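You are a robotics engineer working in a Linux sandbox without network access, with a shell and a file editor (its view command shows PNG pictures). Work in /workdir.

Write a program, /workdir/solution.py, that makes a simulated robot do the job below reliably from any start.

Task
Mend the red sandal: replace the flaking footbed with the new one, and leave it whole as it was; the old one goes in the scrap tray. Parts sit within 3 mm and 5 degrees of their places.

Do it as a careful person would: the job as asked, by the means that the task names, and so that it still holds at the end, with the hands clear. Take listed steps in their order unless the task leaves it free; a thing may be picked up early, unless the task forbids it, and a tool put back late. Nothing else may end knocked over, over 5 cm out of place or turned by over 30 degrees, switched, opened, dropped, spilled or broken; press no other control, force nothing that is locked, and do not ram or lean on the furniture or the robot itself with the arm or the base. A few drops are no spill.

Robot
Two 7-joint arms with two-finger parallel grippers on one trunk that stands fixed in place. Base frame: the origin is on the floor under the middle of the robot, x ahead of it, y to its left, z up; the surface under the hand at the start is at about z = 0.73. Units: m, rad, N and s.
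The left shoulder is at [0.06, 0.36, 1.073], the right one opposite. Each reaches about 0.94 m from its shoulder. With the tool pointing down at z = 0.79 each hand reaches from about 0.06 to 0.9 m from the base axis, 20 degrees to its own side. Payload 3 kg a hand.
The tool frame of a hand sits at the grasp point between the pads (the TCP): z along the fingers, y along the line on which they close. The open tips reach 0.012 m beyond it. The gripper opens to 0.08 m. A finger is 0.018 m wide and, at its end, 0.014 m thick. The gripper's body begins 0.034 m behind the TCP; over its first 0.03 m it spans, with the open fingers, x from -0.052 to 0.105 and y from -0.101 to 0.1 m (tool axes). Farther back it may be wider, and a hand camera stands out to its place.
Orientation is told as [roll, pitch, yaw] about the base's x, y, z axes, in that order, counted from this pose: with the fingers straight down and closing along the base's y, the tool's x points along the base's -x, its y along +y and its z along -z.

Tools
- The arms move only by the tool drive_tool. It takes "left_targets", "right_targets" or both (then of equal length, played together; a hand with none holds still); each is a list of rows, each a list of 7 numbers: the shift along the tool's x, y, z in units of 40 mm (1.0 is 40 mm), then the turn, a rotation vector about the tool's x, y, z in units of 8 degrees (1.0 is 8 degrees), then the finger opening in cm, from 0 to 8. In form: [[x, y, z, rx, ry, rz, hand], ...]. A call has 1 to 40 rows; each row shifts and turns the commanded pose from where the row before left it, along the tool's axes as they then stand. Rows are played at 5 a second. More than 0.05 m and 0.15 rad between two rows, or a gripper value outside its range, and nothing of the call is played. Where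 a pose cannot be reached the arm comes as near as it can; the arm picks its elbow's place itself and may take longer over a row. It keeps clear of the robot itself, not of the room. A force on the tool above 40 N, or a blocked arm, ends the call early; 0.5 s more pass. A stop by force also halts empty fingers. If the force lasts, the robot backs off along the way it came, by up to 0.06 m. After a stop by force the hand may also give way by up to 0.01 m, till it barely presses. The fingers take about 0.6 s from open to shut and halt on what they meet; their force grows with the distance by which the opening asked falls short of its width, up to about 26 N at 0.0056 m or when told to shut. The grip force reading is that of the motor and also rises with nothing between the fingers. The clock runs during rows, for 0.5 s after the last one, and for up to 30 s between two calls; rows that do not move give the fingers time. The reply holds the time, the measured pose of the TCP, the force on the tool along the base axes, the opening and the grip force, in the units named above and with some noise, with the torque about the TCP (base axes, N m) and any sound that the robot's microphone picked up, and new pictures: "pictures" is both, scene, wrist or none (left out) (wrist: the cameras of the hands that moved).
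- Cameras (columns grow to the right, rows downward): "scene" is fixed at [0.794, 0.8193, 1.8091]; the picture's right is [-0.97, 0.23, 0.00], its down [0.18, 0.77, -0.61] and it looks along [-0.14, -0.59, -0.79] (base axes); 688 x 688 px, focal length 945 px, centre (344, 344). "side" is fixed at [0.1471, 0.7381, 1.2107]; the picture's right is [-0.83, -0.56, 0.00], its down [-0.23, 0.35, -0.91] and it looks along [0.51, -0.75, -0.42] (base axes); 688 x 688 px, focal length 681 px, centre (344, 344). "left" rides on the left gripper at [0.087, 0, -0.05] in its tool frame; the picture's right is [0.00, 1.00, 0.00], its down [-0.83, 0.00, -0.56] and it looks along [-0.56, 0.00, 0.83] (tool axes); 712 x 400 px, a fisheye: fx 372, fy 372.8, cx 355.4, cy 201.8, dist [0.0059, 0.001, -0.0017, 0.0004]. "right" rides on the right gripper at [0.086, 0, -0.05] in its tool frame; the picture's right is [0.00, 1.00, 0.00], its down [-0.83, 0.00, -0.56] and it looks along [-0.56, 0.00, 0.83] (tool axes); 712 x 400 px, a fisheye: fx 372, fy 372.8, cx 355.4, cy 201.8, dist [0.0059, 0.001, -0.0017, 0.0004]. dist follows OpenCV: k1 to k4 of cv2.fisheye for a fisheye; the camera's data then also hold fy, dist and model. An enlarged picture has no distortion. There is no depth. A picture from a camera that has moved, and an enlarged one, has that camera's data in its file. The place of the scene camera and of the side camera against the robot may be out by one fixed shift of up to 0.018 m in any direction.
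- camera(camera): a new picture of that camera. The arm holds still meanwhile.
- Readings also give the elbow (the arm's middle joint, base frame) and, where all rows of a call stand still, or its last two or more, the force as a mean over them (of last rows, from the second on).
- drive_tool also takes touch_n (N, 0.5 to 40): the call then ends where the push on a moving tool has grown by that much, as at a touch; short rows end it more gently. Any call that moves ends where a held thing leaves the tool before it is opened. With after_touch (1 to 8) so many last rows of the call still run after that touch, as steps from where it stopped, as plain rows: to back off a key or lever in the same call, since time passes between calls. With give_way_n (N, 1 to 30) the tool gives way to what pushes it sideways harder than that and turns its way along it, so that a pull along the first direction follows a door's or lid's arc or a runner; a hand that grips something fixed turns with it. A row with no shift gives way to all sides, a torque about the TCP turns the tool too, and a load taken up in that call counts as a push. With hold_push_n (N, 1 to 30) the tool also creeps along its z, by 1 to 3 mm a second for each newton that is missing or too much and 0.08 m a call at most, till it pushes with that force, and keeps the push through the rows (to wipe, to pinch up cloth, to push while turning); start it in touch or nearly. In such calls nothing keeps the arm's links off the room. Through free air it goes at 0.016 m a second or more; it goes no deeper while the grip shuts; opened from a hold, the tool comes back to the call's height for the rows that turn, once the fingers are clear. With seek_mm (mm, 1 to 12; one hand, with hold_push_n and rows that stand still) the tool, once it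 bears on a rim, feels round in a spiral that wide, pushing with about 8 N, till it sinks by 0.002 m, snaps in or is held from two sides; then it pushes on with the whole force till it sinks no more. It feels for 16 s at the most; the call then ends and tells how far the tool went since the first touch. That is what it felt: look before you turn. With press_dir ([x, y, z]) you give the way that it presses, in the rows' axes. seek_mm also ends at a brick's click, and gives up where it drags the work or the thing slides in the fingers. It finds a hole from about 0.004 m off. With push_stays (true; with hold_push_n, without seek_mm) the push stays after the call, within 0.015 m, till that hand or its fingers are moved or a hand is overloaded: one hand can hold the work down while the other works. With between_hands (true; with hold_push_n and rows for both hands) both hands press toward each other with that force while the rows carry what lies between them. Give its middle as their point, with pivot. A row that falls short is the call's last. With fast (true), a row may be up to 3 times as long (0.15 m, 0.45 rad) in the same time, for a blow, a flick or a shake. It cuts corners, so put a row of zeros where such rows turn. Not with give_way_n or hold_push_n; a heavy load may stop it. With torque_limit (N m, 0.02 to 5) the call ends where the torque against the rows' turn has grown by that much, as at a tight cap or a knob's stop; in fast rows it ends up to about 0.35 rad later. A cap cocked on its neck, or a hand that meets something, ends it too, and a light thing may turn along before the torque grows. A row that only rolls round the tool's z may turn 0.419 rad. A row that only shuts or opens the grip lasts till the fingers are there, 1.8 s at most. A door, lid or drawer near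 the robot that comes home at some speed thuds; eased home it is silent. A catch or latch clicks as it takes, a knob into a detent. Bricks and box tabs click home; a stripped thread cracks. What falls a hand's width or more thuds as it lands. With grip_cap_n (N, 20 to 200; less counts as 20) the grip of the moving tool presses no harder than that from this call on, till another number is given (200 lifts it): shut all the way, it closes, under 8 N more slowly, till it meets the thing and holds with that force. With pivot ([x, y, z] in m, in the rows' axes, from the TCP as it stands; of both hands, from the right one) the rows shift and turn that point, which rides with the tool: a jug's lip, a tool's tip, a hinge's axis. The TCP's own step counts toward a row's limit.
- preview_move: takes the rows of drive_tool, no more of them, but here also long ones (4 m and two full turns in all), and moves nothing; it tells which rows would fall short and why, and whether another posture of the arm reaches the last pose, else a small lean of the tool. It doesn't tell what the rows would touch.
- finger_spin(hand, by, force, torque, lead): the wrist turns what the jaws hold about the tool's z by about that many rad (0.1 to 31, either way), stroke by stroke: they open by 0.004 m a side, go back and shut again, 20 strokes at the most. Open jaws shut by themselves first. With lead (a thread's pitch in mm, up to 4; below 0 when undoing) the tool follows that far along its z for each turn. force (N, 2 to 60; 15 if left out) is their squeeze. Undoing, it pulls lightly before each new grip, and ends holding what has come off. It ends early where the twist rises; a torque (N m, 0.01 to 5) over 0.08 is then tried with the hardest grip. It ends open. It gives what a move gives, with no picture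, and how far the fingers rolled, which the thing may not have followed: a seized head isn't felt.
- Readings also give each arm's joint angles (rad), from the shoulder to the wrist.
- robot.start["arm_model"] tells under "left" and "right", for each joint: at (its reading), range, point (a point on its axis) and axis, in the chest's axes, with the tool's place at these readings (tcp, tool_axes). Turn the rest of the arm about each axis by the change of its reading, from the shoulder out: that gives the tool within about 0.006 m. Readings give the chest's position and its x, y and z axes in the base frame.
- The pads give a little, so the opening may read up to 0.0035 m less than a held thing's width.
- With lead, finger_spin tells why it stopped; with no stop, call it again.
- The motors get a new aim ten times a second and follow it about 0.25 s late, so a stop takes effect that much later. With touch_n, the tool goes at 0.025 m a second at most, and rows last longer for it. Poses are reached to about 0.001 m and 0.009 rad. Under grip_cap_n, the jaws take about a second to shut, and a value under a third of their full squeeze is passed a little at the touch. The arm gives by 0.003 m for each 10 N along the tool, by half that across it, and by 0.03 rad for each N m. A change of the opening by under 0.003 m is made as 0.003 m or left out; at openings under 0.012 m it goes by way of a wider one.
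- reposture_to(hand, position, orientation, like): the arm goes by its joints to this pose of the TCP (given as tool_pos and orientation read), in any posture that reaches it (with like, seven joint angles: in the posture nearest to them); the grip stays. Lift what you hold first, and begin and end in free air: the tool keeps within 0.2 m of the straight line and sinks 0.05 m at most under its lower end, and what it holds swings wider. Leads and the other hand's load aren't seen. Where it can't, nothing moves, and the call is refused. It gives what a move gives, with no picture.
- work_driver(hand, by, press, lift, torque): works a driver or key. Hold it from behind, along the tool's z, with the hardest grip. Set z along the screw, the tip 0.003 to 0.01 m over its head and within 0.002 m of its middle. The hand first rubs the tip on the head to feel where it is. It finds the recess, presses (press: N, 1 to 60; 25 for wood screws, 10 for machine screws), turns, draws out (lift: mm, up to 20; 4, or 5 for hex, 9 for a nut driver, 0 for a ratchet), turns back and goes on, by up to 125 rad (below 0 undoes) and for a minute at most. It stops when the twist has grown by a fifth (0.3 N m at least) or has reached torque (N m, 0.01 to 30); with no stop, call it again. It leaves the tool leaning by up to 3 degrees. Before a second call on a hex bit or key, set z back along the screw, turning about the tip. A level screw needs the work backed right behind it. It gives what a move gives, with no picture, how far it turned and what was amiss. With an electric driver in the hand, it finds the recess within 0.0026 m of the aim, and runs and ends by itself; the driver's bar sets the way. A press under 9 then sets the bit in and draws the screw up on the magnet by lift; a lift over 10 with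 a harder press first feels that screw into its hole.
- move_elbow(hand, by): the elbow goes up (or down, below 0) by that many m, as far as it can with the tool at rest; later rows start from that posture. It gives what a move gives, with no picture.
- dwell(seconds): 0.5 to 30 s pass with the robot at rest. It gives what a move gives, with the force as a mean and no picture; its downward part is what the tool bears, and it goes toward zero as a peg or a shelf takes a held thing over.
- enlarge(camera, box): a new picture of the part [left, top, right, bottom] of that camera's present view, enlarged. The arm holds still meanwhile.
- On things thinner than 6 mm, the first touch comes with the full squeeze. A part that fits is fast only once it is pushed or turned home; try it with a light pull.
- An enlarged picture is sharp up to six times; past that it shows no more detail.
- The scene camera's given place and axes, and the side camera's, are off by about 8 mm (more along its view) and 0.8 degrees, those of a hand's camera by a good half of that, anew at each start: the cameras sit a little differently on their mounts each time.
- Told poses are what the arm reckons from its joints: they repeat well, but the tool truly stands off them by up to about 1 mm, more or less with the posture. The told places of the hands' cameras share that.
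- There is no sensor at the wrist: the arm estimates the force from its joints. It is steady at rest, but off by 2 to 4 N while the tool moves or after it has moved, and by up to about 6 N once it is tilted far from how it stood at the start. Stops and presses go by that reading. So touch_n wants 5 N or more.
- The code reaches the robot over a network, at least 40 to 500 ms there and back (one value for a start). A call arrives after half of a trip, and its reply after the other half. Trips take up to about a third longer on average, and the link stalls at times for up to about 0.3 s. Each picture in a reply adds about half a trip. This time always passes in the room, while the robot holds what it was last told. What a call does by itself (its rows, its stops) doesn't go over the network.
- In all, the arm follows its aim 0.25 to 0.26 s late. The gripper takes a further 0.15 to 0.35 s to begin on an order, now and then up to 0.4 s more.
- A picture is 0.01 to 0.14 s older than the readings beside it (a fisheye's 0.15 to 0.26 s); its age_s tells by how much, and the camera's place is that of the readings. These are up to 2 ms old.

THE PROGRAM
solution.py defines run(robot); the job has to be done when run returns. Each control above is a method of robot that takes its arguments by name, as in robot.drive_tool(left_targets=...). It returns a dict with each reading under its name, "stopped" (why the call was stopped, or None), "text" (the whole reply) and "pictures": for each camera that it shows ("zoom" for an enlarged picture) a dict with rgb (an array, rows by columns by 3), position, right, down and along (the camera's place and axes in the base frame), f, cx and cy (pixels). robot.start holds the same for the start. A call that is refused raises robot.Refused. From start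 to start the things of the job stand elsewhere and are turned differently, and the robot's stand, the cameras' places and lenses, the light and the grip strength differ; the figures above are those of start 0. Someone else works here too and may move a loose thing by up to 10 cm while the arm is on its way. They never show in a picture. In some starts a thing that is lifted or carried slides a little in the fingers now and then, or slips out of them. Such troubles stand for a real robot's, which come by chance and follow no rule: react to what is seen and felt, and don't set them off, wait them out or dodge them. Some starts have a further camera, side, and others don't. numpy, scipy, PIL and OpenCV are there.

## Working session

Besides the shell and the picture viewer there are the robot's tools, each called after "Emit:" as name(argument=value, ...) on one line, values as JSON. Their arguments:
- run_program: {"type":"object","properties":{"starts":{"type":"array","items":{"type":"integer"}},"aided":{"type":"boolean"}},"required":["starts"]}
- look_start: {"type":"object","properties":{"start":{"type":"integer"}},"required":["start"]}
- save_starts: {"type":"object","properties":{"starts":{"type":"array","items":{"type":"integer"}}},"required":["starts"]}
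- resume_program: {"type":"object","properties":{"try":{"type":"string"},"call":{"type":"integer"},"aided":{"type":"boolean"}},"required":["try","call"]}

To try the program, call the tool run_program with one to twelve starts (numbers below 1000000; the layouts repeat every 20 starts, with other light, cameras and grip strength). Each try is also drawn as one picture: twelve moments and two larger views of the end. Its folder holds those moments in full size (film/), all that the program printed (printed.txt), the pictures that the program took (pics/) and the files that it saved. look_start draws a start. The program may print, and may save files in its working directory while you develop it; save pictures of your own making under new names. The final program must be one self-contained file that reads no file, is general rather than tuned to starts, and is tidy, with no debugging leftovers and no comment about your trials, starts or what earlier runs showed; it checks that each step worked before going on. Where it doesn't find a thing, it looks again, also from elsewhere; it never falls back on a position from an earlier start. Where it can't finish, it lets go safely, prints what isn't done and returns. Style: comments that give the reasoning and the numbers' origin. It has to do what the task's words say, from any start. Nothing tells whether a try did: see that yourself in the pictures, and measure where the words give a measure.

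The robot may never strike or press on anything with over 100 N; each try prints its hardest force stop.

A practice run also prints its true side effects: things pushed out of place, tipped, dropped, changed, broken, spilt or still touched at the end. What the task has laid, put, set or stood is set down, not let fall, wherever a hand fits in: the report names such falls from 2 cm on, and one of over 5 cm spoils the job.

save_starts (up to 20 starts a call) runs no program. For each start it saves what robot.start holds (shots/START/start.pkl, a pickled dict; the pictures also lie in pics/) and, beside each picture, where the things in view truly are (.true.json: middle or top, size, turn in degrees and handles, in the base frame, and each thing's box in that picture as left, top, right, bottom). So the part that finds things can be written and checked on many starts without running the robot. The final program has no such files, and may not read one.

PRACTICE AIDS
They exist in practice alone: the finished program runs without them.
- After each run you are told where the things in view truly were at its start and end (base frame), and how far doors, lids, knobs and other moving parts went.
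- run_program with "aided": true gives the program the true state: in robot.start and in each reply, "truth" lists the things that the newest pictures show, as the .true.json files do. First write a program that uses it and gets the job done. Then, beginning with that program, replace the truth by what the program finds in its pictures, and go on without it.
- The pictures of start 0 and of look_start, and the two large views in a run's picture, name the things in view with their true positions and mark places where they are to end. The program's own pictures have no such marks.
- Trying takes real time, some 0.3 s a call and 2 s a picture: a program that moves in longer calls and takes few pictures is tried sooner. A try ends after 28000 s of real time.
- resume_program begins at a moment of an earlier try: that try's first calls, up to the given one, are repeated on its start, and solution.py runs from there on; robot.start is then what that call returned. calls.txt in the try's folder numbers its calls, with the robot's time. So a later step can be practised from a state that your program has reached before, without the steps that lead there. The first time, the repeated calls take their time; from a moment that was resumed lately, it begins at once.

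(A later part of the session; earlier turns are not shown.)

```bash
cd /workdir; cat src/a_geom.py src/b_parts.py src/e_scene.py
```

```text
from contextlib import suppress
from itertools import islice

import cv2
import numpy as np
from scipy.ndimage import gaussian_filter1d
from scipy.spatial import Delaunay, cKDTree
from scipy.spatial.transform import Rotation

MM = 1e-3
DEG = np.pi / 180
UP = np.array([0.0, 0.0, 1.0])
TABLE_HEIGHT = 0.73


# ---------------------------------------------------------------------------------------------
# Poses: 4 x 4 matrices, metres
# ---------------------------------------------------------------------------------------------

def shift(x=0.0, y=0.0, z=0.0):
    T = np.eye(4)
    T[:3, 3] = x, y, z
    return T


def turn(x=0.0, y=0.0, z=0.0):
    """Turn by a rotation vector."""
    T = np.eye(4)
    T[:3, :3] = Rotation.from_rotvec([x, y, z]).as_matrix()
    return T


def step(d):
    """Three shifts and a rotation vector as a pose."""
    return shift(*d[:3]) @ turn(*d[3:6])


def inv(T):
    return np.linalg.inv(T)


def apply(T, points):
    return np.asarray(points) @ T[:3, :3].T + T[:3, 3]


def unit(v):
    return v / np.maximum(np.linalg.norm(v, axis=-1, keepdims=True), 1e-12)


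def wrap(angle, middle=0.0):
    return (angle - middle + np.pi) % (2 * np.pi) - np.pi + middle


def heading(T):
    """The yaw, taken from the y axis, which stays level when a part topples."""
    return np.arctan2(-T[0, 1], T[1, 1])


def station(T):
    """x, y and yaw of something that stands on the table."""
    return np.array([*T[:2, 3], heading(T)])


def lean(T):
    """Angle between a pose's z axis and the vertical."""
    return np.arccos(np.clip(T[2, 2], -1, 1))


def distance(A, B):
    return np.linalg.norm(A[:3, 3] - B[:3, 3])


def angle(A, B):
    return Rotation.from_matrix(A[:3, :3].T @ B[:3, :3]).magnitude()


# ---------------------------------------------------------------------------------------------
# Meshes. A solid is (vertices in mm, triangles, a colour for each triangle).
# ---------------------------------------------------------------------------------------------

# Paints. BLANK faces take up room and hide things, but their edges are not looked for.
ANY, RED, CREAM, BROWN, BLUE, BRASS, GREY, DARK, WHITE, TABLE, BLANK = range(11)


def loft(rings, colours, closed=False, ends=None):
    """Skin over cross-sections (sections x points x 3). The colours broadcast over
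    (section, point); ends that do not join up are capped with fans."""
    rings = np.asarray(rings, float)
    n, m = rings.shape[:2]
    i, j = np.meshgrid(np.arange(n if closed else n - 1), np.arange(m), indexing='ij')
    a, b = i * m + j, i * m + (j + 1) % m
    c, d = (i + 1) % n * m + (j + 1) % m, (i + 1) % n * m + j
    faces = np.concatenate([np.stack([a, b, c], -1), np.stack([a, c, d], -1)]).reshape(-1, 3)
    colours = np.broadcast_to(colours, i.shape)
    paint = np.tile(colours.ravel(), 2)
    vertices = rings.reshape(-1, 3)
    if not closed:
        k, last = np.arange(m), (n - 1) * m
        vertices = np.vstack([vertices, rings[0].mean(0), rings[-1].mean(0)])
        faces = np.vstack([faces, np.c_[(k + 1) % m, k, np.full(m, n * m)],
                           np.c_[last + k, last + (k + 1) % m, np.full(m, n * m + 1)]])
        paint = np.r_[paint, np.repeat(ends or colours[[0, -1], 0], m)]
    return vertices, faces, paint


def circle(x, y, radius, n=20):
    a = np.arange(n) * 2 * np.pi / n
    return np.c_[x + radius * np.cos(a), y + radius * np.sin(a)]


def level(outline, z):
    return np.c_[outline, np.full(len(outline), z)]


def lathe(profile, colour, x=0.0, y=0.0, n=24):
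    """Round solid from (radius, height) pairs."""
    return loft([level(circle(x, y, r, n), z) for r, z in profile], colour)


def block(x, y, z, colour):
    outline = [(x[0], y[0]), (x[1], y[0]), (x[1], y[1]), (x[0], y[1])]
    return loft([level(outline, z[0]), level(outline, z[1])], colour)


def plate(outline, holes, z, top, side):
    """Flat solid with holes between two heights; all outlines run anticlockwise."""
    loops = [np.asarray(outline, float)] + [hole[::-1] for hole in holes]
    points = np.vstack(loops)
    n = len(points)
    triangles = Delaunay(points).simplices
    contours = [loop.astype(np.float32) for loop in loops]
    inside = [sum(cv2.pointPolygonTest(c, tuple(middle), False) > 0 for c in contours) == 1
              for middle in points[triangles].mean(1)]
    triangles = triangles[inside]
    first = np.cumsum([0] + [len(loop) for loop in loops])
    a = np.arange(n)
    b = np.concatenate([np.roll(a[lo:hi], -1) for lo, hi in zip(first, first[1:])])
    faces = np.vstack([triangles + n, triangles[:, ::-1], np.c_[a, b, b + n], np.c_[a, b + n, a + n]])
    paint = np.r_[np.full(2 * len(triangles), top), np.full(2 * n, side)]
    return np.vstack([level(points, z[0]), level(points, z[1])]), faces, paint


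def moved(solid, x=0.0, y=0.0, z=0.0):
    return (solid[0] + [x, y, z],) + solid[1:]


def mirrored(solid):
    return (solid[0] * [1, -1, 1],) + solid[1:]


class Mesh:
    """Solids joined into one rigid shape, with points along its edges (for fitting it to
    pictures) and over its skin (for the search by colour and for clearance)."""

    def __init__(self, solids, spacing, creases=False):
        self.solids = solids
        vertices, faces, count = [], [], 0
        for v, f, _ in solids:
            outward = np.linalg.det(v[f]).sum() > 0
            vertices.append(v * MM)
            faces.append((f if outward else f[:, ::-1]) + count)
            count += len(v)
        self.vertices, self.faces = np.vstack(vertices), np.vstack(faces)
        self.paint = np.concatenate([solid[2] for solid in solids])
        corners = self.vertices[self.faces]
        cross = np.cross(corners[:, 1] - corners[:, 0], corners[:, 2] - corners[:, 0])
        self.normals, self.middles = unit(cross), corners.mean(1)
        self.centre = (self.vertices.min(0) + self.vertices.max(0)) / 2
        self.radius = np.linalg.norm(self.vertices - self.centre, axis=1).max()
        self._sample_edges(spacing * MM, creases)
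        self._sample_skin(corners, np.linalg.norm(cross, axis=1))
        points = np.vstack([self.vertices, self.points, self.skin])
        self.cloud = points[np.unique(np.round(points / (3 * MM)), axis=0, return_index=True)[1]]

    def toppled(self, pitch, yaw=0.0):
        """The pose in which it rests on z = 0 with its centre over the origin, tipped by an
        angle about its y axis, or about a level axis that is turned from that one by a yaw."""
        T = turn(z=yaw) @ turn(y=pitch) @ turn(z=-yaw)
        return shift(*-apply(T, self.centre)[:2], -apply(T, self.vertices)[:, 2].min()) @ T

    def _sample_edges(self, spacing, creases):
        ends = np.sort(self.faces[:, [[0, 1], [1, 2], [2, 0]]].reshape(-1, 2), axis=1)
        order = np.lexsort(ends.T)
        twin = np.flatnonzero((ends[order[1:]] == ends[order[:-1]]).all(1))
        ends, sides = ends[order[twin]], np.c_[order[twin], order[twin + 1]] // 3
        bend = (self.normals[sides[:, 0]] * self.normals[sides[:, 1]]).sum(1)
        painted = (self.paint[sides[:, 0]] != self.paint[sides[:, 1]]) | (creases & (bend < np.cos(35 * DEG)))
        keep = (painted | (bend < np.cos(2 * DEG))) & (self.paint[sides] != BLANK).all(1)
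        ends, sides, painted = ends[keep], sides[keep], painted[keep]
        along = self.vertices[ends[:, 1]] - self.vertices[ends[:, 0]]
        length = np.linalg.norm(along, axis=1)
        count = np.ceil(length / spacing + 1e-9).astype(int)
        edge = np.repeat(np.arange(len(ends)), count)
        part = np.concatenate([(np.arange(k) + 0.5) / k for k in count])
        self.points = self.vertices[ends[edge, 0]] + part[:, None] * along[edge]
        self.tangents, self.sides = unit(along)[edge], sides[edge]
        self.lengths, self.painted = (length / count)[edge], painted[edge]

    def _sample_skin(self, corners, areas, n=1500):
        random = np.random.default_rng(0)
        self.skin_faces = random.choice(len(areas), n, p=areas / areas.sum())
        self.skin = np.einsum('nk,nkj->nj', random.dirichlet([1, 1, 1], n), corners[self.skin_faces])


def hidden(points, triangles):
    """Which points, in a camera's frame, lie more than 0.7 mm behind one of the triangles."""
    a, b, c = triangles[:, 0], triangles[:, 1], triangles[:, 2]
    normal = np.cross(b - a, c - a)
    offset = (normal * a).sum(1)
    facing = offset < 0
    a, b, c, normal, offset = (v[facing] for v in (a, b, c, normal, offset))
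    rays = unit(points)
    within = np.ones((len(points), len(a)), bool)
    for p, q in ((a, b), (b, c), (c, a)):
        within &= rays @ np.cross(p, q).T <= 0
    i, j = np.nonzero(within)
    depth = offset[j] / np.minimum((rays[i] * normal[j]).sum(1), -1e-20)
    covered = np.zeros(len(points), bool)
    covered[i[depth < np.linalg.norm(points[i], axis=1) - 0.7 * MM]] = True
    return covered


def roofed(points, shapes):
    """Which points have one of the (mesh, pose) pairs over them, as seen from far above."""
    sky = inv(shift(*points.mean(0) + 5 * UP))
    return hidden(apply(sky, points), np.concatenate([apply(sky @ T, mesh.vertices)[mesh.faces] for mesh, T in shapes]))
# ---------------------------------------------------------------------------------------------
# The things of the job. All sizes are in mm and were measured in the hand cameras' pictures.
# Each thing's origin is the middle of its underside; x points to the toe.
# ---------------------------------------------------------------------------------------------

POSTS = [(-60, 49), (55, 58), (-60, -49), (55, -58)]
SOLE_TOP, FOOTBED_TOP, TAB_TOP = 19, 24, 27
OUTLINE = np.array([pair.split(',') for pair in """
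    122.5,7.1 120.9,12.4 117.3,18.2 111.3,24.6 103.2,31.6 96,36.5 88.3,40.6 80.5,43.1
    72.5,44.4 68.8,46.6 67.1,49.2 65.7,51.7 65.2,59.8 63.9,63.4 61.7,65.6 59.4,67.4 54.4,68.5
    49.3,66.8 45.9,63.5 44.5,59.6 44.3,52.4 43.6,49.3 42,46.3 39.2,44.1 1.3,30.7 -16.7,25.7
    -26.2,23.8 -36.9,24.1 -42.4,25.3 -46.1,27.1 -48.1,30.1 -49.5,33.2 -49.4,49.5 -50.9,54.3
    -53.7,57.2 -57.1,59.1 -60.4,59.4 -64.2,58.7 -67.1,56.5 -69.5,53.6 -70.4,49.9 -70.8,41.4
    -72.4,38.5 -74.7,35.7 -79.5,34.1 -92.2,34.3 -99,33 -106.3,29.8 -112.9,24.3 -117.2,18.8
    -120.2,12.8 -122.3,4.9 -122.5,-2.4 -121.6,-8.5 -119.5,-14.5 -116.5,-19.9 -112.1,-25.2
    -106.1,-30 -98.8,-33.1 -91.6,-34.3 -79.5,-34.1 -75.2,-35.6 -73,-37.9 -71,-40.9 -70.4,-50
    -69.6,-53.6 -66.7,-56.9 -63.8,-58.8 -60.8,-59.4 -57.8,-59.2 -54.9,-58 -52.5,-56.3
    -50.9,-54 -49.6,-50.9 -49.5,-39.5 -48.2,-35.3 -46.1,-32.9 -43.3,-30.8 -40,-30.3
    -36.4,-30.1 -25,-31.9 38.2,-45.6 41.1,-47.4 43.3,-50.5 44.3,-53.5 44.6,-60.2 46.5,-64.5
    50.4,-67.4 55.3,-68.6 60.6,-66.9 62.7,-64.9 64.5,-62.6 65.5,-59 65.5,-48.7 67.8,-43.8
    71.4,-41.3 80.5,-38.3 87.7,-34.8 94.8,-30.1 102.9,-23.1 110.6,-15.3 117.7,-6.3 121.4,0.8
    """.split()], float)


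def subdivided(outline, longest):
    return np.vstack([np.linspace(a, b, int(np.linalg.norm(b - a) // longest) + 1, endpoint=False)
                      for a, b in zip(outline, np.roll(outline, -1, axis=0))])


def post_solid(x=0.0, y=0.0):
    return lathe([(2.8, 0), (2.8, 12), (1.5, 15)], BRASS, x, y, n=12)


def sole_solids():
    """The footbed's outline with a scalloped waist, on a thin dark outsole, with four posts."""
    x, y = subdivided(OUTLINE, 6).T
    waist = np.where((x > -45) & (x < 40), 20.8 + (x + 10) ** 2 / 75, np.inf)
    outline = np.c_[x, np.clip(y, -waist, waist)]
    return ([plate(outline, [], (4, SOLE_TOP), BROWN, RED), block((-105, 90), (-19, 19), (0, 4), BLANK)]
            + [moved(post_solid(*post), z=SOLE_TOP) for post in POSTS])


def footbed_solids(paint):
    holes = [circle(x, y, 3.5, 12) for x, y in POSTS] + [circle(-90, 0, 8.9)]
    vertices, faces, paints = plate(subdivided(OUTLINE, 9), holes, (0.2, 4.9), paint, ANY)
    toe = (vertices[faces, 0].mean(1) > 66) & (paints == paint)
    return [(vertices, faces, np.where(toe, RED, paints))]


def tab_solids(x, y, root, back, front):
    """A strap's two flat tabs, each with a hole for a post at (x, +-y)."""
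    a = np.linspace(0.15, np.pi - 0.15, 11)
    end = np.c_[x + 10.5 * np.cos(a), y + 10.5 * np.sin(a)]
    outline = subdivided(np.vstack([[(back, root), (front, root)], end]), 8)
    tab = plate(outline, [circle(x, y, 3.55, 12)], (0, 3), RED, RED)
    return [tab, mirrored(tab)]


def toe_strap_solids():
    """An arch that widens towards its top, with a pale stripe down the middle."""
    u = np.linspace(0, np.pi, 29)
    u -= 0.175 * np.sin(4 * u)
    y, z = 45 * np.sign(np.cos(u)) * abs(np.cos(u)) ** 0.66, 40.7 * abs(np.sin(u)) ** 0.85
    along = unit(np.gradient(np.c_[y, z], axis=0))
    inner = np.c_[y - 2.2 * along[:, 1], np.maximum(z + 2.2 * along[:, 0], 0)]
    half = 14.6 + 4.4 * z / 40.7
    rings = [np.c_[k * half, y, z] for k in (-1, -0.34, 0.34, 1)] + [np.c_[k * half, inner] for k in (1, -1)]
    return [loft(np.stack(rings, 1), [RED, WHITE, RED, RED, DARK, RED])] + tab_solids(0, 58, 44, -14.8, 14.8)


def band_solid(path, z, closed=False):
    """Upright leather, 1.9 mm thick and lined inside, along an anticlockwise path."""
    along = unit(np.roll(path, -1, axis=0) - np.roll(path, 1, axis=0) if closed else np.gradient(path, axis=0))
    inner = path - 1.9 * along[:, ::-1] * [1, -1]
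    rings = [level(path, z[0]), level(path, z[1]), level(inner, z[1]), level(inner, z[0])]
    return loft(np.stack(rings, 1), [RED, RED, DARK, RED], closed)


def ankle_strap_solids():
    """A heel cup, two uprights and an oval ring with a buckle."""
    ring = band_solid(circle(0, 0, 1, 36) * [41.2, 31.2] + [1, 0], (52, 64), closed=True)
    heel = circle(0, 0, 1, 36)[9:28] * [37.6, 33.1] + [-3.9, 0]
    cup = band_solid(np.vstack([[(32, 30.9), (2, 33)], heel, [(2, -33), (32, -30.9)]]), (0, 23.7))
    upright = loft([level([(x, y), (x + 14, y), (x + 14, y - 1.9), (x, y - 1.9)], z)
                    for x, y, z in [(-3.4, 32.9, 23.7), (-5.4, 32, 52)]], [RED, RED, DARK, RED], ends=(BLANK, BLANK))
    buckle = block((7, 26), (-36, -30), (49, 65), BLANK)
    return [ring, cup, upright, mirrored(upright), buckle] + tab_solids(18, 49, 31, 2.6, 33.1)


def tray_solids():
    """A shallow pan with a rolled rim. Its foot is rounded and in shadow, so it shows no edge."""
    def rim(inset, z):
        corner = circle(135, 78.5, 14 - inset, 16)[:5]
        return level(np.vstack([corner, corner[::-1] * [-1, 1], -corner, corner[::-1] * [1, -1]]), z)
    rings = [rim(9, 0), rim(1.5, 25), rim(0, 27), rim(1.5, 29), rim(4, 29), rim(11, 4)]
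    return [loft(rings, [[BLANK]] + [[GREY]] * 4, ends=(GREY, GREY))]


def finger_solids():
    """One finger in the tool frame, its pad's face at y = 0: a dark pad on a white shank."""
    corner = circle(4, 6.6, 4.8, 16)[:5]
    half = np.vstack([[(8.8, -6.2)], corner])
    profile = np.vstack([half, half[::-1] * [-1, 1]])
    n = len(profile)
    tip = loft([np.insert(profile, 1, y, axis=1) for y in (0, 9.3, 14.1)],
               [[DARK] * n, [WHITE] * (n - 1) + [BLANK]], ends=(DARK, WHITE))
    shank = loft([level([(-9, a), (9, a), (9, b), (-9, b)], z) for a, b, z in [(8.3, 16, -6.3), (20, 36, -34)]], BLANK)
    return [tip, shank]


TRAY_RIM = np.array([147, 90, 25]) * MM
CAP_PROFILE = [(0.3, 8), (3, 8), (3, 0), (6.8, 0), (6.8, 8), (6.6, 10.1), (3.6, 11.7), (0.5, 12.1)]
PAD_PROFILE = [(8, 0), (8, 5), (17.7, 5), (17.9, 13.6), (10, 14.6), (1, 15)]

FINGER = Mesh(finger_solids(), 1.0)
POST = Mesh([post_solid()], 0.7)
# ---------------------------------------------------------------------------------------------
# What is where
# ---------------------------------------------------------------------------------------------

def grips(contact, yaws, tilts, depths):
    """Tool poses in a part's frame, best first. The pads bear on the contact (mm), and the
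    fingertips reach beyond it by one of the depths (mm)."""
    return [shift(*np.array(contact) * MM) @ pointing(yaw * DEG, tilt * DEG) @ shift(z=depth * MM - FINGERTIP)
            for tilt in tilts for depth in depths for yaw in yaws]


class Thing:
    """A shape and its pose. A part has also a seat on the sole, grips, its width in them (mm),
    and the angles about its y axis at which it may lie if it topples."""

    def __init__(self, name, mesh, symmetry=1, seat=None, grips=(), width=0, falls=()):
        self.name, self.mesh, self.symmetry = name, mesh, symmetry
        self.seat, self.grips, self.width = seat, grips, width * MM
        self.rests = [np.eye(4)] + [mesh.toppled(fall * DEG) for fall in falls]
        self.pose, self.lost = None, False

    @property
    def opening(self):
        """8 mm of room beside each pad cover the errors of sight and of the arm many times."""
        return min(self.width + 16 * MM, 80 * MM)

    @property
    def centre(self):
        return apply(self.pose, self.mesh.centre)

    @property
    def round(self):
        return self.symmetry > 2


class Scene:
    """The things of the job, which of them sit on the sole, and what else is on the table."""

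    def __init__(self):
        def seat(x, y, z, yaw=0):
            return shift(x * MM, y * MM, z * MM) @ turn(z=yaw * DEG)

        all_round = sorted(range(-150, 181, 30), key=abs)
        # Sole and stand are cut away under a footbed's waist, so the fingers can reach below it
        # there. The shallow grips are for a footbed that has fallen.
        waist = grips((-22, -3.5, 2.5), (0, 180), (0,), (9, 4, 1.5, 0.5))
        self.old, self.new = (Thing(name, Mesh(footbed_solids(paint), 2), 1, seat(0, 0, SOLE_TOP), waist, 61)
                              for name, paint in (('the old footbed', BROWN), ('the new footbed', CREAM)))
        self.pad = Thing('the heel pad', Mesh([lathe(PAD_PROFILE, BLUE, n=32)], 1.5, creases=True), 12,
                         seat(-90, 0, SOLE_TOP), grips((0, 0, 9), all_round, (0, 20), (2.5,)), 34, (90, 180))
        self.toe = Thing('the toe strap', Mesh(toe_strap_solids(), 1.5), 2,
                         seat(55, 0, FOOTBED_TOP), grips((0, 0, 39), (90, -90), (0, 20, -20), (10,)), 37.5)
        self.ankle = Thing('the ankle strap', Mesh(ankle_strap_solids(), 1.5), 1,
                           seat(-78, 0, FOOTBED_TOP), grips((-4, 0, 58), (0, 180), (0, 20, -20), (6,)), 64.5, (80, -90))
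        # A cap's first grip leans outwards, since the straps stand 10 to 15 mm from it.
        cap = Mesh([lathe(CAP_PROFILE, [[BLANK]] + [[BRASS]] * 6)], 1, creases=True)
        self.caps = [Thing(f'the {"left" if y > 0 else "right"} {"front" if x > 0 else "rear"} cap', cap, 12,
                           seat(x, y, TAB_TOP, -90 * np.sign(y)), grips((0, 0, 6), all_round, (18, 0), (1.5,)), 13, (90, 130, 180))
                     for x, y in POSTS]
        self.sandal = Thing('the sandal', None)
        self.tray = Thing('the scrap tray', Mesh(tray_solids(), 4), 2)
        self.parts = [self.old, self.new, self.pad, self.toe, self.ankle] + self.caps
        self.seated = [part for part in self.parts if part is not self.new]
        self._assemblies = {}
        self.update_sandal()
        self.height = TABLE_HEIGHT
        # The new footbed's first pose. The stand under it stays there and is no wider.
        self.stand = None
        self.taken, self.fixtures = np.zeros((0, 2)), np.zeros((0, 3))

    def assembly(self, *without):
        """The sole with the parts that sit on it, as one mesh."""
        parts = tuple(part for part in self.parts if part in self.seated and part not in without)
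        if parts not in self._assemblies:
            solids = [moved(solid, *part.seat[:3, 3] / MM) for part in parts for solid in part.mesh.solids]
            self._assemblies[parts] = Mesh(sole_solids() + solids, 2)
        return self._assemblies[parts]

    def update_sandal(self):
        """Its shape follows from the parts on it. It is held by the toe strap, or else by the
        footbed; both drag the sole along by its posts."""
        sandal = self.sandal
        sandal.mesh, sandal.grips = self.assembly(), []
        for handle in (self.old, self.new, self.toe):
            if handle in self.seated:
                sandal.grips, sandal.width = [handle.seat @ grip for grip in handle.grips[:2]], handle.width

    def put(self, thing, pose):
        """Note where a thing is; the sandal takes its parts along."""
        thing.pose = pose
        if thing is self.sandal:
            for part in self.seated:
                part.pose = pose @ part.seat

    def set_seated(self, part, seated):
        self.seated = [other for other in self.seated if other is not part] + ([part] if seated else [])
        self.update_sandal()
        self.put(self.sandal, self.sandal.pose)

    def misfit(self, part):
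        """How far a part is from its seat: a distance and an angle."""
        seat = self.sandal.pose @ part.seat
        return distance(part.pose, seat), lean(inv(seat) @ part.pose) if part.round else angle(part.pose, seat)

    def sits_right(self, part):
        """The task allows 3 mm and 5 degrees; 1 mm and 2 degrees of that go to the measurement."""
        off, turned = self.misfit(part)
        return off < 2 * MM and turned < 3 * DEG

    def is_fast(self, part):
        """Whether a part is a cap so far down on its post that it may have clicked."""
        return part in self.caps and self.misfit(part)[0] < 4 * MM

    def is_scrapped(self):
        """Whether the old footbed lies flat, all of it inside the tray's rim and below it."""
        points = apply(inv(self.tray.pose) @ self.old.pose, self.old.mesh.vertices)
        return (abs(points) < TRAY_RIM).all()

    def grounded(self, mesh, pose):
        """Views from above tell a height to 4 mm only. What is that near the table, or the
        tray's floor 4 mm over it, lies on it."""
        in_tray = (abs(apply(inv(self.tray.pose) @ pose, mesh.centre)[:2]) < TRAY_RIM[:2]).all()
        gap = apply(pose, mesh.vertices)[:, 2].min() - self.height - 4 * MM * in_tray
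        return raised(pose, -gap) if abs(gap) < 5 * MM else pose

    def shapes(self, *without):
        """Mesh and pose of everything known, less some things."""
        shapes = [(thing.mesh, thing.pose) for thing in self.parts + [self.tray] if thing not in self.seated + list(without)]
        if self.sandal not in without:
            shapes.append((self.assembly(*without), self.sandal.pose))
        return [(mesh, pose) for mesh, pose in shapes if pose is not None]

    def cloud(self, without=None):
        """Points on everything that a hand could hit, less one thing."""
        stand = [] if self.stand is None else [(self.new.mesh, raised(self.stand, -5 * MM))]
        return np.vstack([self.fixtures] + [apply(pose, mesh.cloud) for mesh, pose in self.shapes(without) + stand])

    def room(self, without=None):
        """A function that gives, for points, how far the bare table reaches around each."""
        tree = cKDTree(np.vstack([self.taken, self.cloud(without)[:, :2]]))
        return lambda points: tree.query(points[..., :2], distance_upper_bound=0.1)[0].clip(0, 0.1)

    def map_table(self, views):
        """Mark where no view shows bare table and no known thing lies. Beyond the table's near
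        edge that is a wall or the leaflet, whose face rises 2.75 to 1 up to 0.265 m."""
        cell = 5 * MM
        x, y = np.meshgrid(np.arange(0.15, 1.15, cell), np.arange(-0.8, 0.8, cell), indexing='ij')
        cells = np.stack([x, y, np.full_like(x, self.height)], -1)
        self.fixtures = np.zeros((0, 3))
        bare = cKDTree(self.cloud()[:, :2]).query(cells[..., :2], distance_upper_bound=0.1)[0] < 10 * MM
        for view in views:
            bare |= pick_up(view.colour(TABLE) * view.unblocked(), view.project(cells), outside=0) > 0.6
        # Joints and scuffs in the planks are narrower than 25 mm, and so are green specks elsewhere.
        for operation in (cv2.MORPH_CLOSE, cv2.MORPH_OPEN):
            bare = cv2.morphologyEx(bare.astype(np.uint8), operation, np.ones((5, 5)))
        patches = cv2.connectedComponents(bare)[1]
        bare = patches == np.bincount(patches[bare > 0]).argmax()
        self.taken = cells[~bare][:, :2]
        edge = np.percentile(x[bare.argmax(0), 0][abs(y[0]) < 0.35], 90)
        tops = np.minimum(3 * (x - np.maximum.accumulate(np.where(bare, x, -1), axis=0)), 0.275)
        rim = ~bare & (x > edge + 0.02) & (cv2.dilate(bare.astype(np.uint8), np.ones((41, 41))) > 0)
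        rim[1::2] = rim[:, 1::2] = False
        self.fixtures = np.vstack([(cells + (tops - drop)[..., None] * UP)[rim & (tops > drop)]
                                   for drop in np.arange(0, 0.275, 0.035)])
```

```bash
cd /workdir; cat src/c_view.py; cat dev/lg.sh; cat dev/build.sh; ls runs | tail -30
```

```text
# ---------------------------------------------------------------------------------------------
# Pictures
# ---------------------------------------------------------------------------------------------

# A hand's camera in the tool frame as described (x right, y down, z along the view).
MOUNT = shift(0.0865, 0, -0.05) @ turn(z=90 * DEG) @ turn(x=-34.24 * DEG)
# How much white counts for a paint at an edge: gloss bleaches leather and brass, and the old
# footbed has white flakes.
BLEACHED = {RED: 0.5, BRASS: 0.3, BROWN: 1.0}


def ramp(value, low, high):
    return np.clip((value - low) / (high - low), 0, 1)


def pick_up(image, uv, outside=None):
    """Values of an image at a 2-D array of pixel places."""
    uv = uv.astype(np.float32)
    border = cv2.BORDER_REPLICATE if outside is None else cv2.BORDER_CONSTANT
    return cv2.remap(image, uv[..., 0], uv[..., 1], cv2.INTER_LINEAR, borderMode=border,
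                     borderValue=outside or 0)


class Camera:
    """What is learnt about one camera: how it really sits on its mount, and its colour cast."""

    def __init__(self):
        self.mount = MOUNT
        self.tint = None

    def learn_tint(self, views):
        """Most of the table's middle is bare, so the table's hue is the commonest one there."""
        middle = np.mgrid[0.42:0.74:0.003, -0.45:0.45:0.003, TABLE_HEIGHT:1].transpose(1, 2, 3, 0)[:, :, 0]
        hues = np.vstack([pick_up(view.hues()[..., :2], view.project(middle))[view.shows(view.project(middle))]
                          for view in views])
        count, a, b = np.histogram2d(*hues.T, 70, [[-0.7, 0.1], [-0.6, 0.2]])
        i, j = np.unravel_index(cv2.GaussianBlur(count, (0, 0), 2).argmax(), count.shape)
        self.tint = np.float32([a[i:i + 2].mean(), b[j:j + 2].mean()])


class View:
    """One picture of a hand's camera, with the place and the opening of that hand.

    The camera is placed from the tool's reading, since moves are made in that frame and the
    picture's own place stands off it by a millimetre or two; its axes are told more finely."""

    def __init__(self, picture, camera, tool_place, gap):
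        self.lens, self.camera, self.gap = picture, camera, gap
        self.rgb = picture['rgb'].astype(np.float32)
        axes = np.c_[picture['right'], picture['down'], picture['along']] @ MOUNT[:3, :3].T
        self.tool = shift(*tool_place) @ turn(*Rotation.from_matrix(axes).as_rotvec())
        self._colours = None

    @property
    def pose(self):
        return self.tool @ self.camera.mount

    def pixels(self, points):
        """Pixel places of points in the camera's frame."""
        lens = self.lens
        x, y, z = points[..., 0], points[..., 1], points[..., 2]
        if lens.get('model') == 'fisheye':
            radius = np.maximum(np.hypot(x, y), 1e-9)
            theta = np.arctan2(radius, z)
            scale = theta * np.polyval(list(lens['dist'])[::-1] + [1], theta ** 2) / radius
        else:
            scale = 1 / np.maximum(z, 1e-6)
        return np.stack([lens['cx'] + lens['f'] * x * scale,
                         lens['cy'] + lens.get('fy', lens['f']) * y * scale], -1)

    def project(self, points):
        return self.pixels(apply(inv(self.pose), points))

    def shows(self, uv, margin=3):
        size = np.array(self.rgb.shape[1::-1])
        return ((uv > margin) & (uv < size - 1 - margin)).all(-1)

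    def unblocked(self):
        """An image that is 0 where the hand's own fingers are in the way and 1 elsewhere."""
        mask = np.ones(self.rgb.shape[:2], np.float32)
        for T in fingers(self.gap):
            for vertices, _, _ in FINGER.solids:
                uv = self.project(apply(self.tool @ T, vertices * MM))
                cv2.fillConvexPoly(mask, cv2.convexHull(uv.clip(-5000, 5000).astype(np.int32)), 0)
        return cv2.erode(mask, np.ones((7, 7)))

    def hues(self):
        """Redness and blueness as log ratios to green, and the logs of the brightest and dimmest channel."""
        log = np.log(cv2.GaussianBlur(self.rgb, (0, 0), 0.8) + 8)
        return np.dstack([log[..., 0] - log[..., 1], log[..., 2] - log[..., 1], log.max(-1), log.min(-1)])

    def colour(self, paint):
        """How well each pixel suits a paint, from 0 to 1; ANY is whatever is not table.
        Hues are counted from the table's, which takes out the light and the camera's cast."""
        if self._colours is None:
            a, b, light, dim = self.hues().transpose(2, 0, 1)
            a, b = a - self.camera.tint[0], b - self.camera.tint[1]
            burnt = ramp(dim, np.log(215), np.log(245))
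            thing = np.maximum.reduce([ramp(a, 0.10, 0.20), ramp(b, 0.20, 0.35), ramp(-b, 0.25, 0.45), burnt])
            pale = thing * ramp(a, 0.75, 0.5) * ramp(a, -0.15, 0) * ramp(b, -0.55, -0.35)
            white = pale * ramp(light, np.log(110), np.log(170))
            self._colours = {
                ANY: thing,
                TABLE: (1 - thing) * ramp(light, np.log(26), np.log(36)),
                RED: ramp(a, 0.35, 0.7) * ramp(b, -0.25, -0.05),
                CREAM: white,
                BROWN: ramp(a, 0.15, 0.3) * ramp(a, 1.0, 0.7) * ramp(b, 0.05, -0.1),
                BLUE: ramp(b, 0.25, 0.45) * ramp(a, 0.1, -0.1),
                BRASS: ramp(-b, 0.3, 0.6) * ramp(a, 1.2, 0.9),
                GREY: pale * ramp(b, -0.02, 0.08),
                DARK: ramp(light, np.log(150), np.log(100)),
                WHITE: ramp(light, np.log(70), np.log(120)) * ramp(a, 0.75, 0.5)}
        return self._colours[paint].astype(np.float32)


# ---------------------------------------------------------------------------------------------
# Fitting a mesh to the edges in pictures
# ---------------------------------------------------------------------------------------------

class Probes:
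    """Short lines across the visible outlines and paint borders of a mesh in one view,
    and the picture's edges along each of them: their offsets (m) and strengths (0 to 1)."""

    def __init__(self, view, mesh, seen, covers, most=600):
        """seen is the mesh's pose in the camera's frame; covers are triangles in front of it."""
        eye = inv(seen)[:3, 3]
        front = ((eye - mesh.middles) * mesh.normals).sum(1)[mesh.sides] > 0
        index = np.flatnonzero((front[:, 0] != front[:, 1]) | (front[:, 0] & mesh.painted))
        index = index[view.shows(view.pixels(apply(seen, mesh.points[index])))]
        index = index[::len(index) // (2 * most) + 1]
        own = apply(seen, mesh.vertices)[mesh.faces]
        index = index[~hidden(apply(seen, mesh.points[index]), np.concatenate([own, covers]))]
        face = np.where(front[index, 0], mesh.sides[index, 0], mesh.sides[index, 1])
        self.view, self.index, self.points = view, index, mesh.points[index]
        self.paint, self.outline = mesh.paint[face], ~front[index].all(1)
        self.uv = view.pixels(apply(seen, self.points))
        along = view.pixels(apply(seen, self.points + 0.1 * MM * mesh.tangents[index])) - self.uv
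        self.along = unit(along)
        self.metres = np.linalg.norm(self.points - eye, axis=1) / view.lens['f']
        self.weight = mesh.lengths[index] * np.minimum(np.linalg.norm(along, axis=1) * self.metres / (0.1 * MM), 1)
        across = self.along[:, ::-1] * [1, -1]
        inward = view.pixels(apply(seen, self.points + 0.02 * (mesh.middles[face] - self.points))) - self.uv
        self.across = across * np.where((across * inward).sum(1) > 0, -1, 1)[:, None]

    def offsets(self, seen):
        """How far another pose moves each point across its line."""
        return ((self.view.pixels(apply(seen, self.points)) - self.uv) * self.across).sum(1) * self.metres

    def read(self, reach, keep=8):
        """An edge is strong if it has contrast (4 grey levels a pixel is half strength, several
        times the grain) and if the paint that belongs there lies just inside it but not outside."""
        if len(self.uv) == 0:
            return np.zeros((0, keep)), np.zeros((0, keep))
        half = int(np.clip(reach / np.median(self.metres), 5, 70)) + 3
        line = self.uv[:, None] + np.arange(-half, half + 1)[:, None] * self.across[:, None]
        profile = sum(pick_up(self.view.rgb, line + k * self.along[:, None]) for k in (-1.5, 0, 1.5)) / 3
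        slope = np.linalg.norm(gaussian_filter1d(profile, 0.9, axis=1, order=1, mode='nearest'), axis=2)
        before, here, after = slope[:, :-2], slope[:, 1:-1], slope[:, 2:]
        place = np.arange(1 - half, half) + 0.5 * (before - after) / np.minimum(before - 2 * here + after, -1e-6)
        suits = np.zeros_like(here)
        for paint in np.unique(self.paint):
            rows = self.paint == paint
            painted = np.maximum(pick_up(self.view.colour(paint), line[rows]),
                                 BLEACHED.get(paint, 0) * pick_up(self.view.colour(CREAM), line[rows]))
            inside, outside = (np.roll(painted, k, axis=1)[:, 1:-1] for k in (2, -2))
            suits[rows] = (0.3 + 0.7 * inside) * (1 - 0.6 * outside * self.outline[rows, None])
        strength = (here > before) * (here >= after) * here ** 2 / (here ** 2 + 16) * suits
        best = np.argsort(-strength, axis=1)[:, :keep]
        return (np.take_along_axis(place, best, 1) * self.metres[:, None], np.take_along_axis(strength, best, 1))


def align(sightings, spread, rounds=3, guesses=1500):
    """Find the parameters that lay meshes on their edges in pictures.

    A sighting is (view, mesh, seen, covers), where seen(parameters) is the mesh's pose in the
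    camera's frame. spread is how far each parameter may be from zero (one standard deviation).
    Returns the parameters and the support: the share of the outline that lies on an edge."""
    spread = np.asarray(spread, float)
    n = len(spread)
    x, support = np.zeros(n), 0.0
    random = np.random.default_rng(0)
    for count in range(rounds):
        probes = [Probes(view, mesh, seen(x * spread), covers) for view, mesh, seen, covers in sightings]
        if sum(len(p.uv) for p in probes) < 12:
            return x * spread, 0.0
        slopes = np.vstack([np.stack([p.offsets(s[2]((x + 0.01 * e) * spread)) / 0.01 for e in np.eye(n)], 1)
                            for p, s in zip(probes, sightings)])
        swing = np.sqrt((slopes ** 2).sum(1).mean()) * 0.35 ** count
        places, strengths = map(np.vstack, zip(*[p.read(2.5 * swing + MM) for p in probes]))
        weight = np.concatenate([p.weight for p in probes])
        # Edges are good to 0.7 pixel, the meshes to 0.25 mm.
        blur = np.hypot(0.7 * np.concatenate([p.metres for p in probes]), 0.25 * MM)

        def matches(d, width, rows=slice(None)):
            miss = places[rows, :, None] - (slopes[rows] @ d.T)[:, None]
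            return strengths[rows, :, None] * np.exp(-0.5 * (miss / width[rows, None, None]) ** 2)

        # Random tries first, so that a stitch or a shadow nearby does not catch the outline.
        d, width = np.zeros(n), swing
        few = slice(None, None, len(weight) // 250 + 1)
        for scatter in (1.0, 0.4, 0.15) if count == 0 else ():
            tries = d + scatter * random.normal(size=(guesses, n)) * (np.arange(guesses) > 0)[:, None]
            width = 0.3 * scatter * swing
            score = weight[few] @ matches(tries, np.hypot(blur, width), few).max(1) / weight[few].sum()
            d = tries[np.argmax(score - 0.002 * (tries ** 2).sum(1))]
        # Then least squares on soft matches that tighten; 4 mm of outline count as one reading.
        for width in min(width, 0.5 * swing) * np.r_[0.7 ** np.arange(6), 0, 0, 0]:
            wide = np.hypot(blur, width)
            share = matches(d[None], 1.5 * wide)[..., 0]
            total = share.sum(1)
            trust = weight / (4 * MM) * total / (total + 0.2) / wide ** 2
            aim = (share * places).sum(1) / np.maximum(total, 1e-9)
            d = np.linalg.solve((slopes.T * trust) @ slopes + np.eye(n), slopes.T @ (trust * aim) - x)
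        x = x + d
        support = weight @ matches(d[None], 1.5 * blur).max(1)[:, 0] / weight.sum()
    return x * spread, support


def fingers(gap):
    """The two fingers' poses in the tool frame."""
    return [shift(y=gap / 2), shift(y=-gap / 2) @ turn(z=np.pi)]


def triangles_in(view, shapes):
    """The triangles of the hand's own fingers and of (mesh, pose) pairs, in the camera's frame."""
    shapes = list(shapes) + [(FINGER, view.tool @ T) for T in fingers(view.gap)]
    return np.concatenate([apply(inv(view.pose) @ T, mesh.vertices)[mesh.faces] for mesh, T in shapes])


def fit(mesh, pose, views, spread, frame=None, others=()):
    """Correct a pose by the pictures. The spread (three shifts, three turns) counts in the given
    frame, by default in the base's axes about the mesh's origin. Returns the pose and its support."""
    frame = shift(*pose[:3, 3]) if frame is None else frame
    local = inv(frame) @ pose

    def sighting(view):
        into = inv(view.pose) @ frame
        return view, mesh, lambda d: into @ step(d) @ local, triangles_in(view, others)

    d, support = align([sighting(view) for view in views], spread)
    return frame @ step(d) @ local, support


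def fit_tightest(mesh, pose, views, spreads, frame=None, others=()):
    """Fit with ever wider spreads. More freedom always gains a little support, up to a tenth,
    so a wider fit is believed only if the tighter one has less than 85 % of its support."""
    best = pose, 0.0
    for spread in spreads:
        wider = fit(mesh, pose, views, spread, frame, others)
        best = wider if best[1] < 0.85 * wider[1] else best
    return best


def explained(mesh, pose, views, others):
    """The length of edge that a round mesh near a pose accounts for, less the tenth that chance
    gives. Views disagree by up to a millimetre, more than an edge is wide, so each is fitted alone."""
    total = 0.0
    for view in views:
        found, support = fit(mesh, pose, [view], [2 * MM] * 3 + [0] * 3, others=others)
        total += (support - 0.1) * Probes(view, mesh, inv(view.pose) @ found, triangles_in(view, others)).weight.sum()
    return total


def calibrate(views, mesh=None, pose=None):
    """Find how the cameras sit on their mounts (up to 8 mm and a degree off). The fingers pin
    down the camera's place; a mesh seen from several sides adds its axes, and gets its own pose."""
    cameras = list({id(view.camera): view.camera for view in views}.values())
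    rough = [4 * MM] * 3 + [0.5 * DEG] * 3
    fine = [1 * MM] * 3 + [0.5 * DEG] * 3
    spread = (rough if mesh is None else fine) * len(cameras) + [1.5 * MM] * 3 + [0.1 * DEG] * 2 + [1 * DEG]
    sightings = []
    for view in views:
        k = 6 * cameras.index(view.camera)

        def eye(d, k=k, mount=view.camera.mount):
            # Turning about the tool's point leaves the fingers where they are in the picture.
            return inv(step(d[k:k + 6]) @ mount)

        for T in fingers(view.gap):
            sightings.append((view, FINGER, lambda d, eye=eye, T=T: eye(d) @ T, np.zeros((0, 3, 3))))
        if mesh is not None:
            sightings.append((view, mesh, lambda d, eye=eye, T=inv(view.tool) @ pose: eye(d) @ T @ step(d[-6:]),
                              triangles_in(view, [])))
    d, _ = align(sightings, spread, rounds=4)
    for k, camera in enumerate(cameras):
        camera.mount = step(d[6 * k:6 * k + 6]) @ camera.mount
    return None if mesh is None else pose @ step(d[-6:])


def candidates(mesh, views, rest, yaws, places, most):
    """The poses, out of all yaws of a resting pose at all places, whose colours suit the pictures
    best: the skin that faces up shows its paint, no skin shows table, and beside it is table or
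    at least another colour. Each view that shows a point votes for or against it."""
    skin = apply(rest, mesh.skin)
    paints = mesh.paint[mesh.skin_faces]
    bare = ~roofed(skin, [(mesh, rest)]) & (paints != BLANK)
    top, paints = skin[bare][:60], paints[bare][:60]
    gap = np.clip(mesh.radius / 8, 3 * MM, 12 * MM)
    beside = (skin[:300, None, :2] + circle(0, 0, 1.3 * gap, 6)).reshape(-1, 2)
    beside = beside[cKDTree(skin[:, :2]).query(beside)[0] > gap]
    beside = level(beside[::len(beside) // 40 + 1], skin[:, 2].min())
    points = np.vstack([top, skin[:30], beside])
    paints = np.r_[paints, np.full(30, ANY), np.resize([ANY, np.bincount(paints).argmax()], len(beside))]
    weights = np.r_[np.full(len(top), 0.6 / len(top)), np.full(30, 0.4 / 30), np.full(len(beside), -0.7 / len(beside))]
    scores = np.zeros((len(yaws), len(places)))
    for view in views:
        into, mask = inv(view.pose), view.unblocked()
        votes = {paint: cv2.GaussianBlur((view.colour(paint) - 0.5) * mask, (0, 0), 1.5) for paint in np.unique(paints)}
        shown = np.flatnonzero(view.shows(view.project(places), margin=-0.15 * mask.shape[1]))
        for first in range(0, len(shown), 5000):
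            some = shown[first:first + 5000]
            origins = apply(into, places[some]).astype(np.float32)
            for i, yaw in enumerate(yaws):
                offsets = (points @ (into @ turn(z=yaw))[:3, :3].T).astype(np.float32)
                uv = view.pixels(offsets[:, None] + origins)
                for paint, image in votes.items():
                    scores[i, some] += weights[paints == paint] @ pick_up(image, uv[paints == paint], outside=0)
    found = []
    for _ in range(most):
        i, j = np.unravel_index(scores.argmax(), scores.shape)
        found.append((scores[i, j], shift(*places[j]) @ turn(z=yaws[i]) @ rest))
        near = np.linalg.norm(places - places[j], axis=1) < 0.3 * mesh.radius + 5 * MM
        scores[np.ix_(abs(wrap(yaws - yaws[i])) < 25 * DEG, near)] = -np.inf
    return found
#!/bin/bash
# lg.sh run from-pattern n
grep -v 'fit.*detect\|reposture\|gaps\|settle\|clearance\|ELBOW' /workdir/runs/$1/spy.txt | awk -v p="$2" -v k="${4:-1}" '$0~p{c++} c>=k' | cut -c1-${W:-170} | head -$3
#!/bin/bash
cd /workdir
python3 - "$@" <<'P'
import glob,sys
s='\n\n'.join(open(f).read().rstrip('\n')+'\n' for f in sorted(glob.glob('src/[a-z]_*.py')))
for f in sys.argv[1:]: s+=open('dev/'+f+'.py').read()
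open('solution.py','w').write(s); compile(s,'solution.py','exec')
P
025_start10
025_start2
025_start3
025_start4
025_start6
025_start8
025_start9
026_start2
027_start100
027_start102
027_start103
027_start109
027_start112
027_start113
027_start114
027_start115
027_start116
027_start117
027_start118
027_start119
028_start0
028_start11
028_start12
028_start14
028_start2
028_start3
028_start5
028_start7
028_start8
028_start9
```

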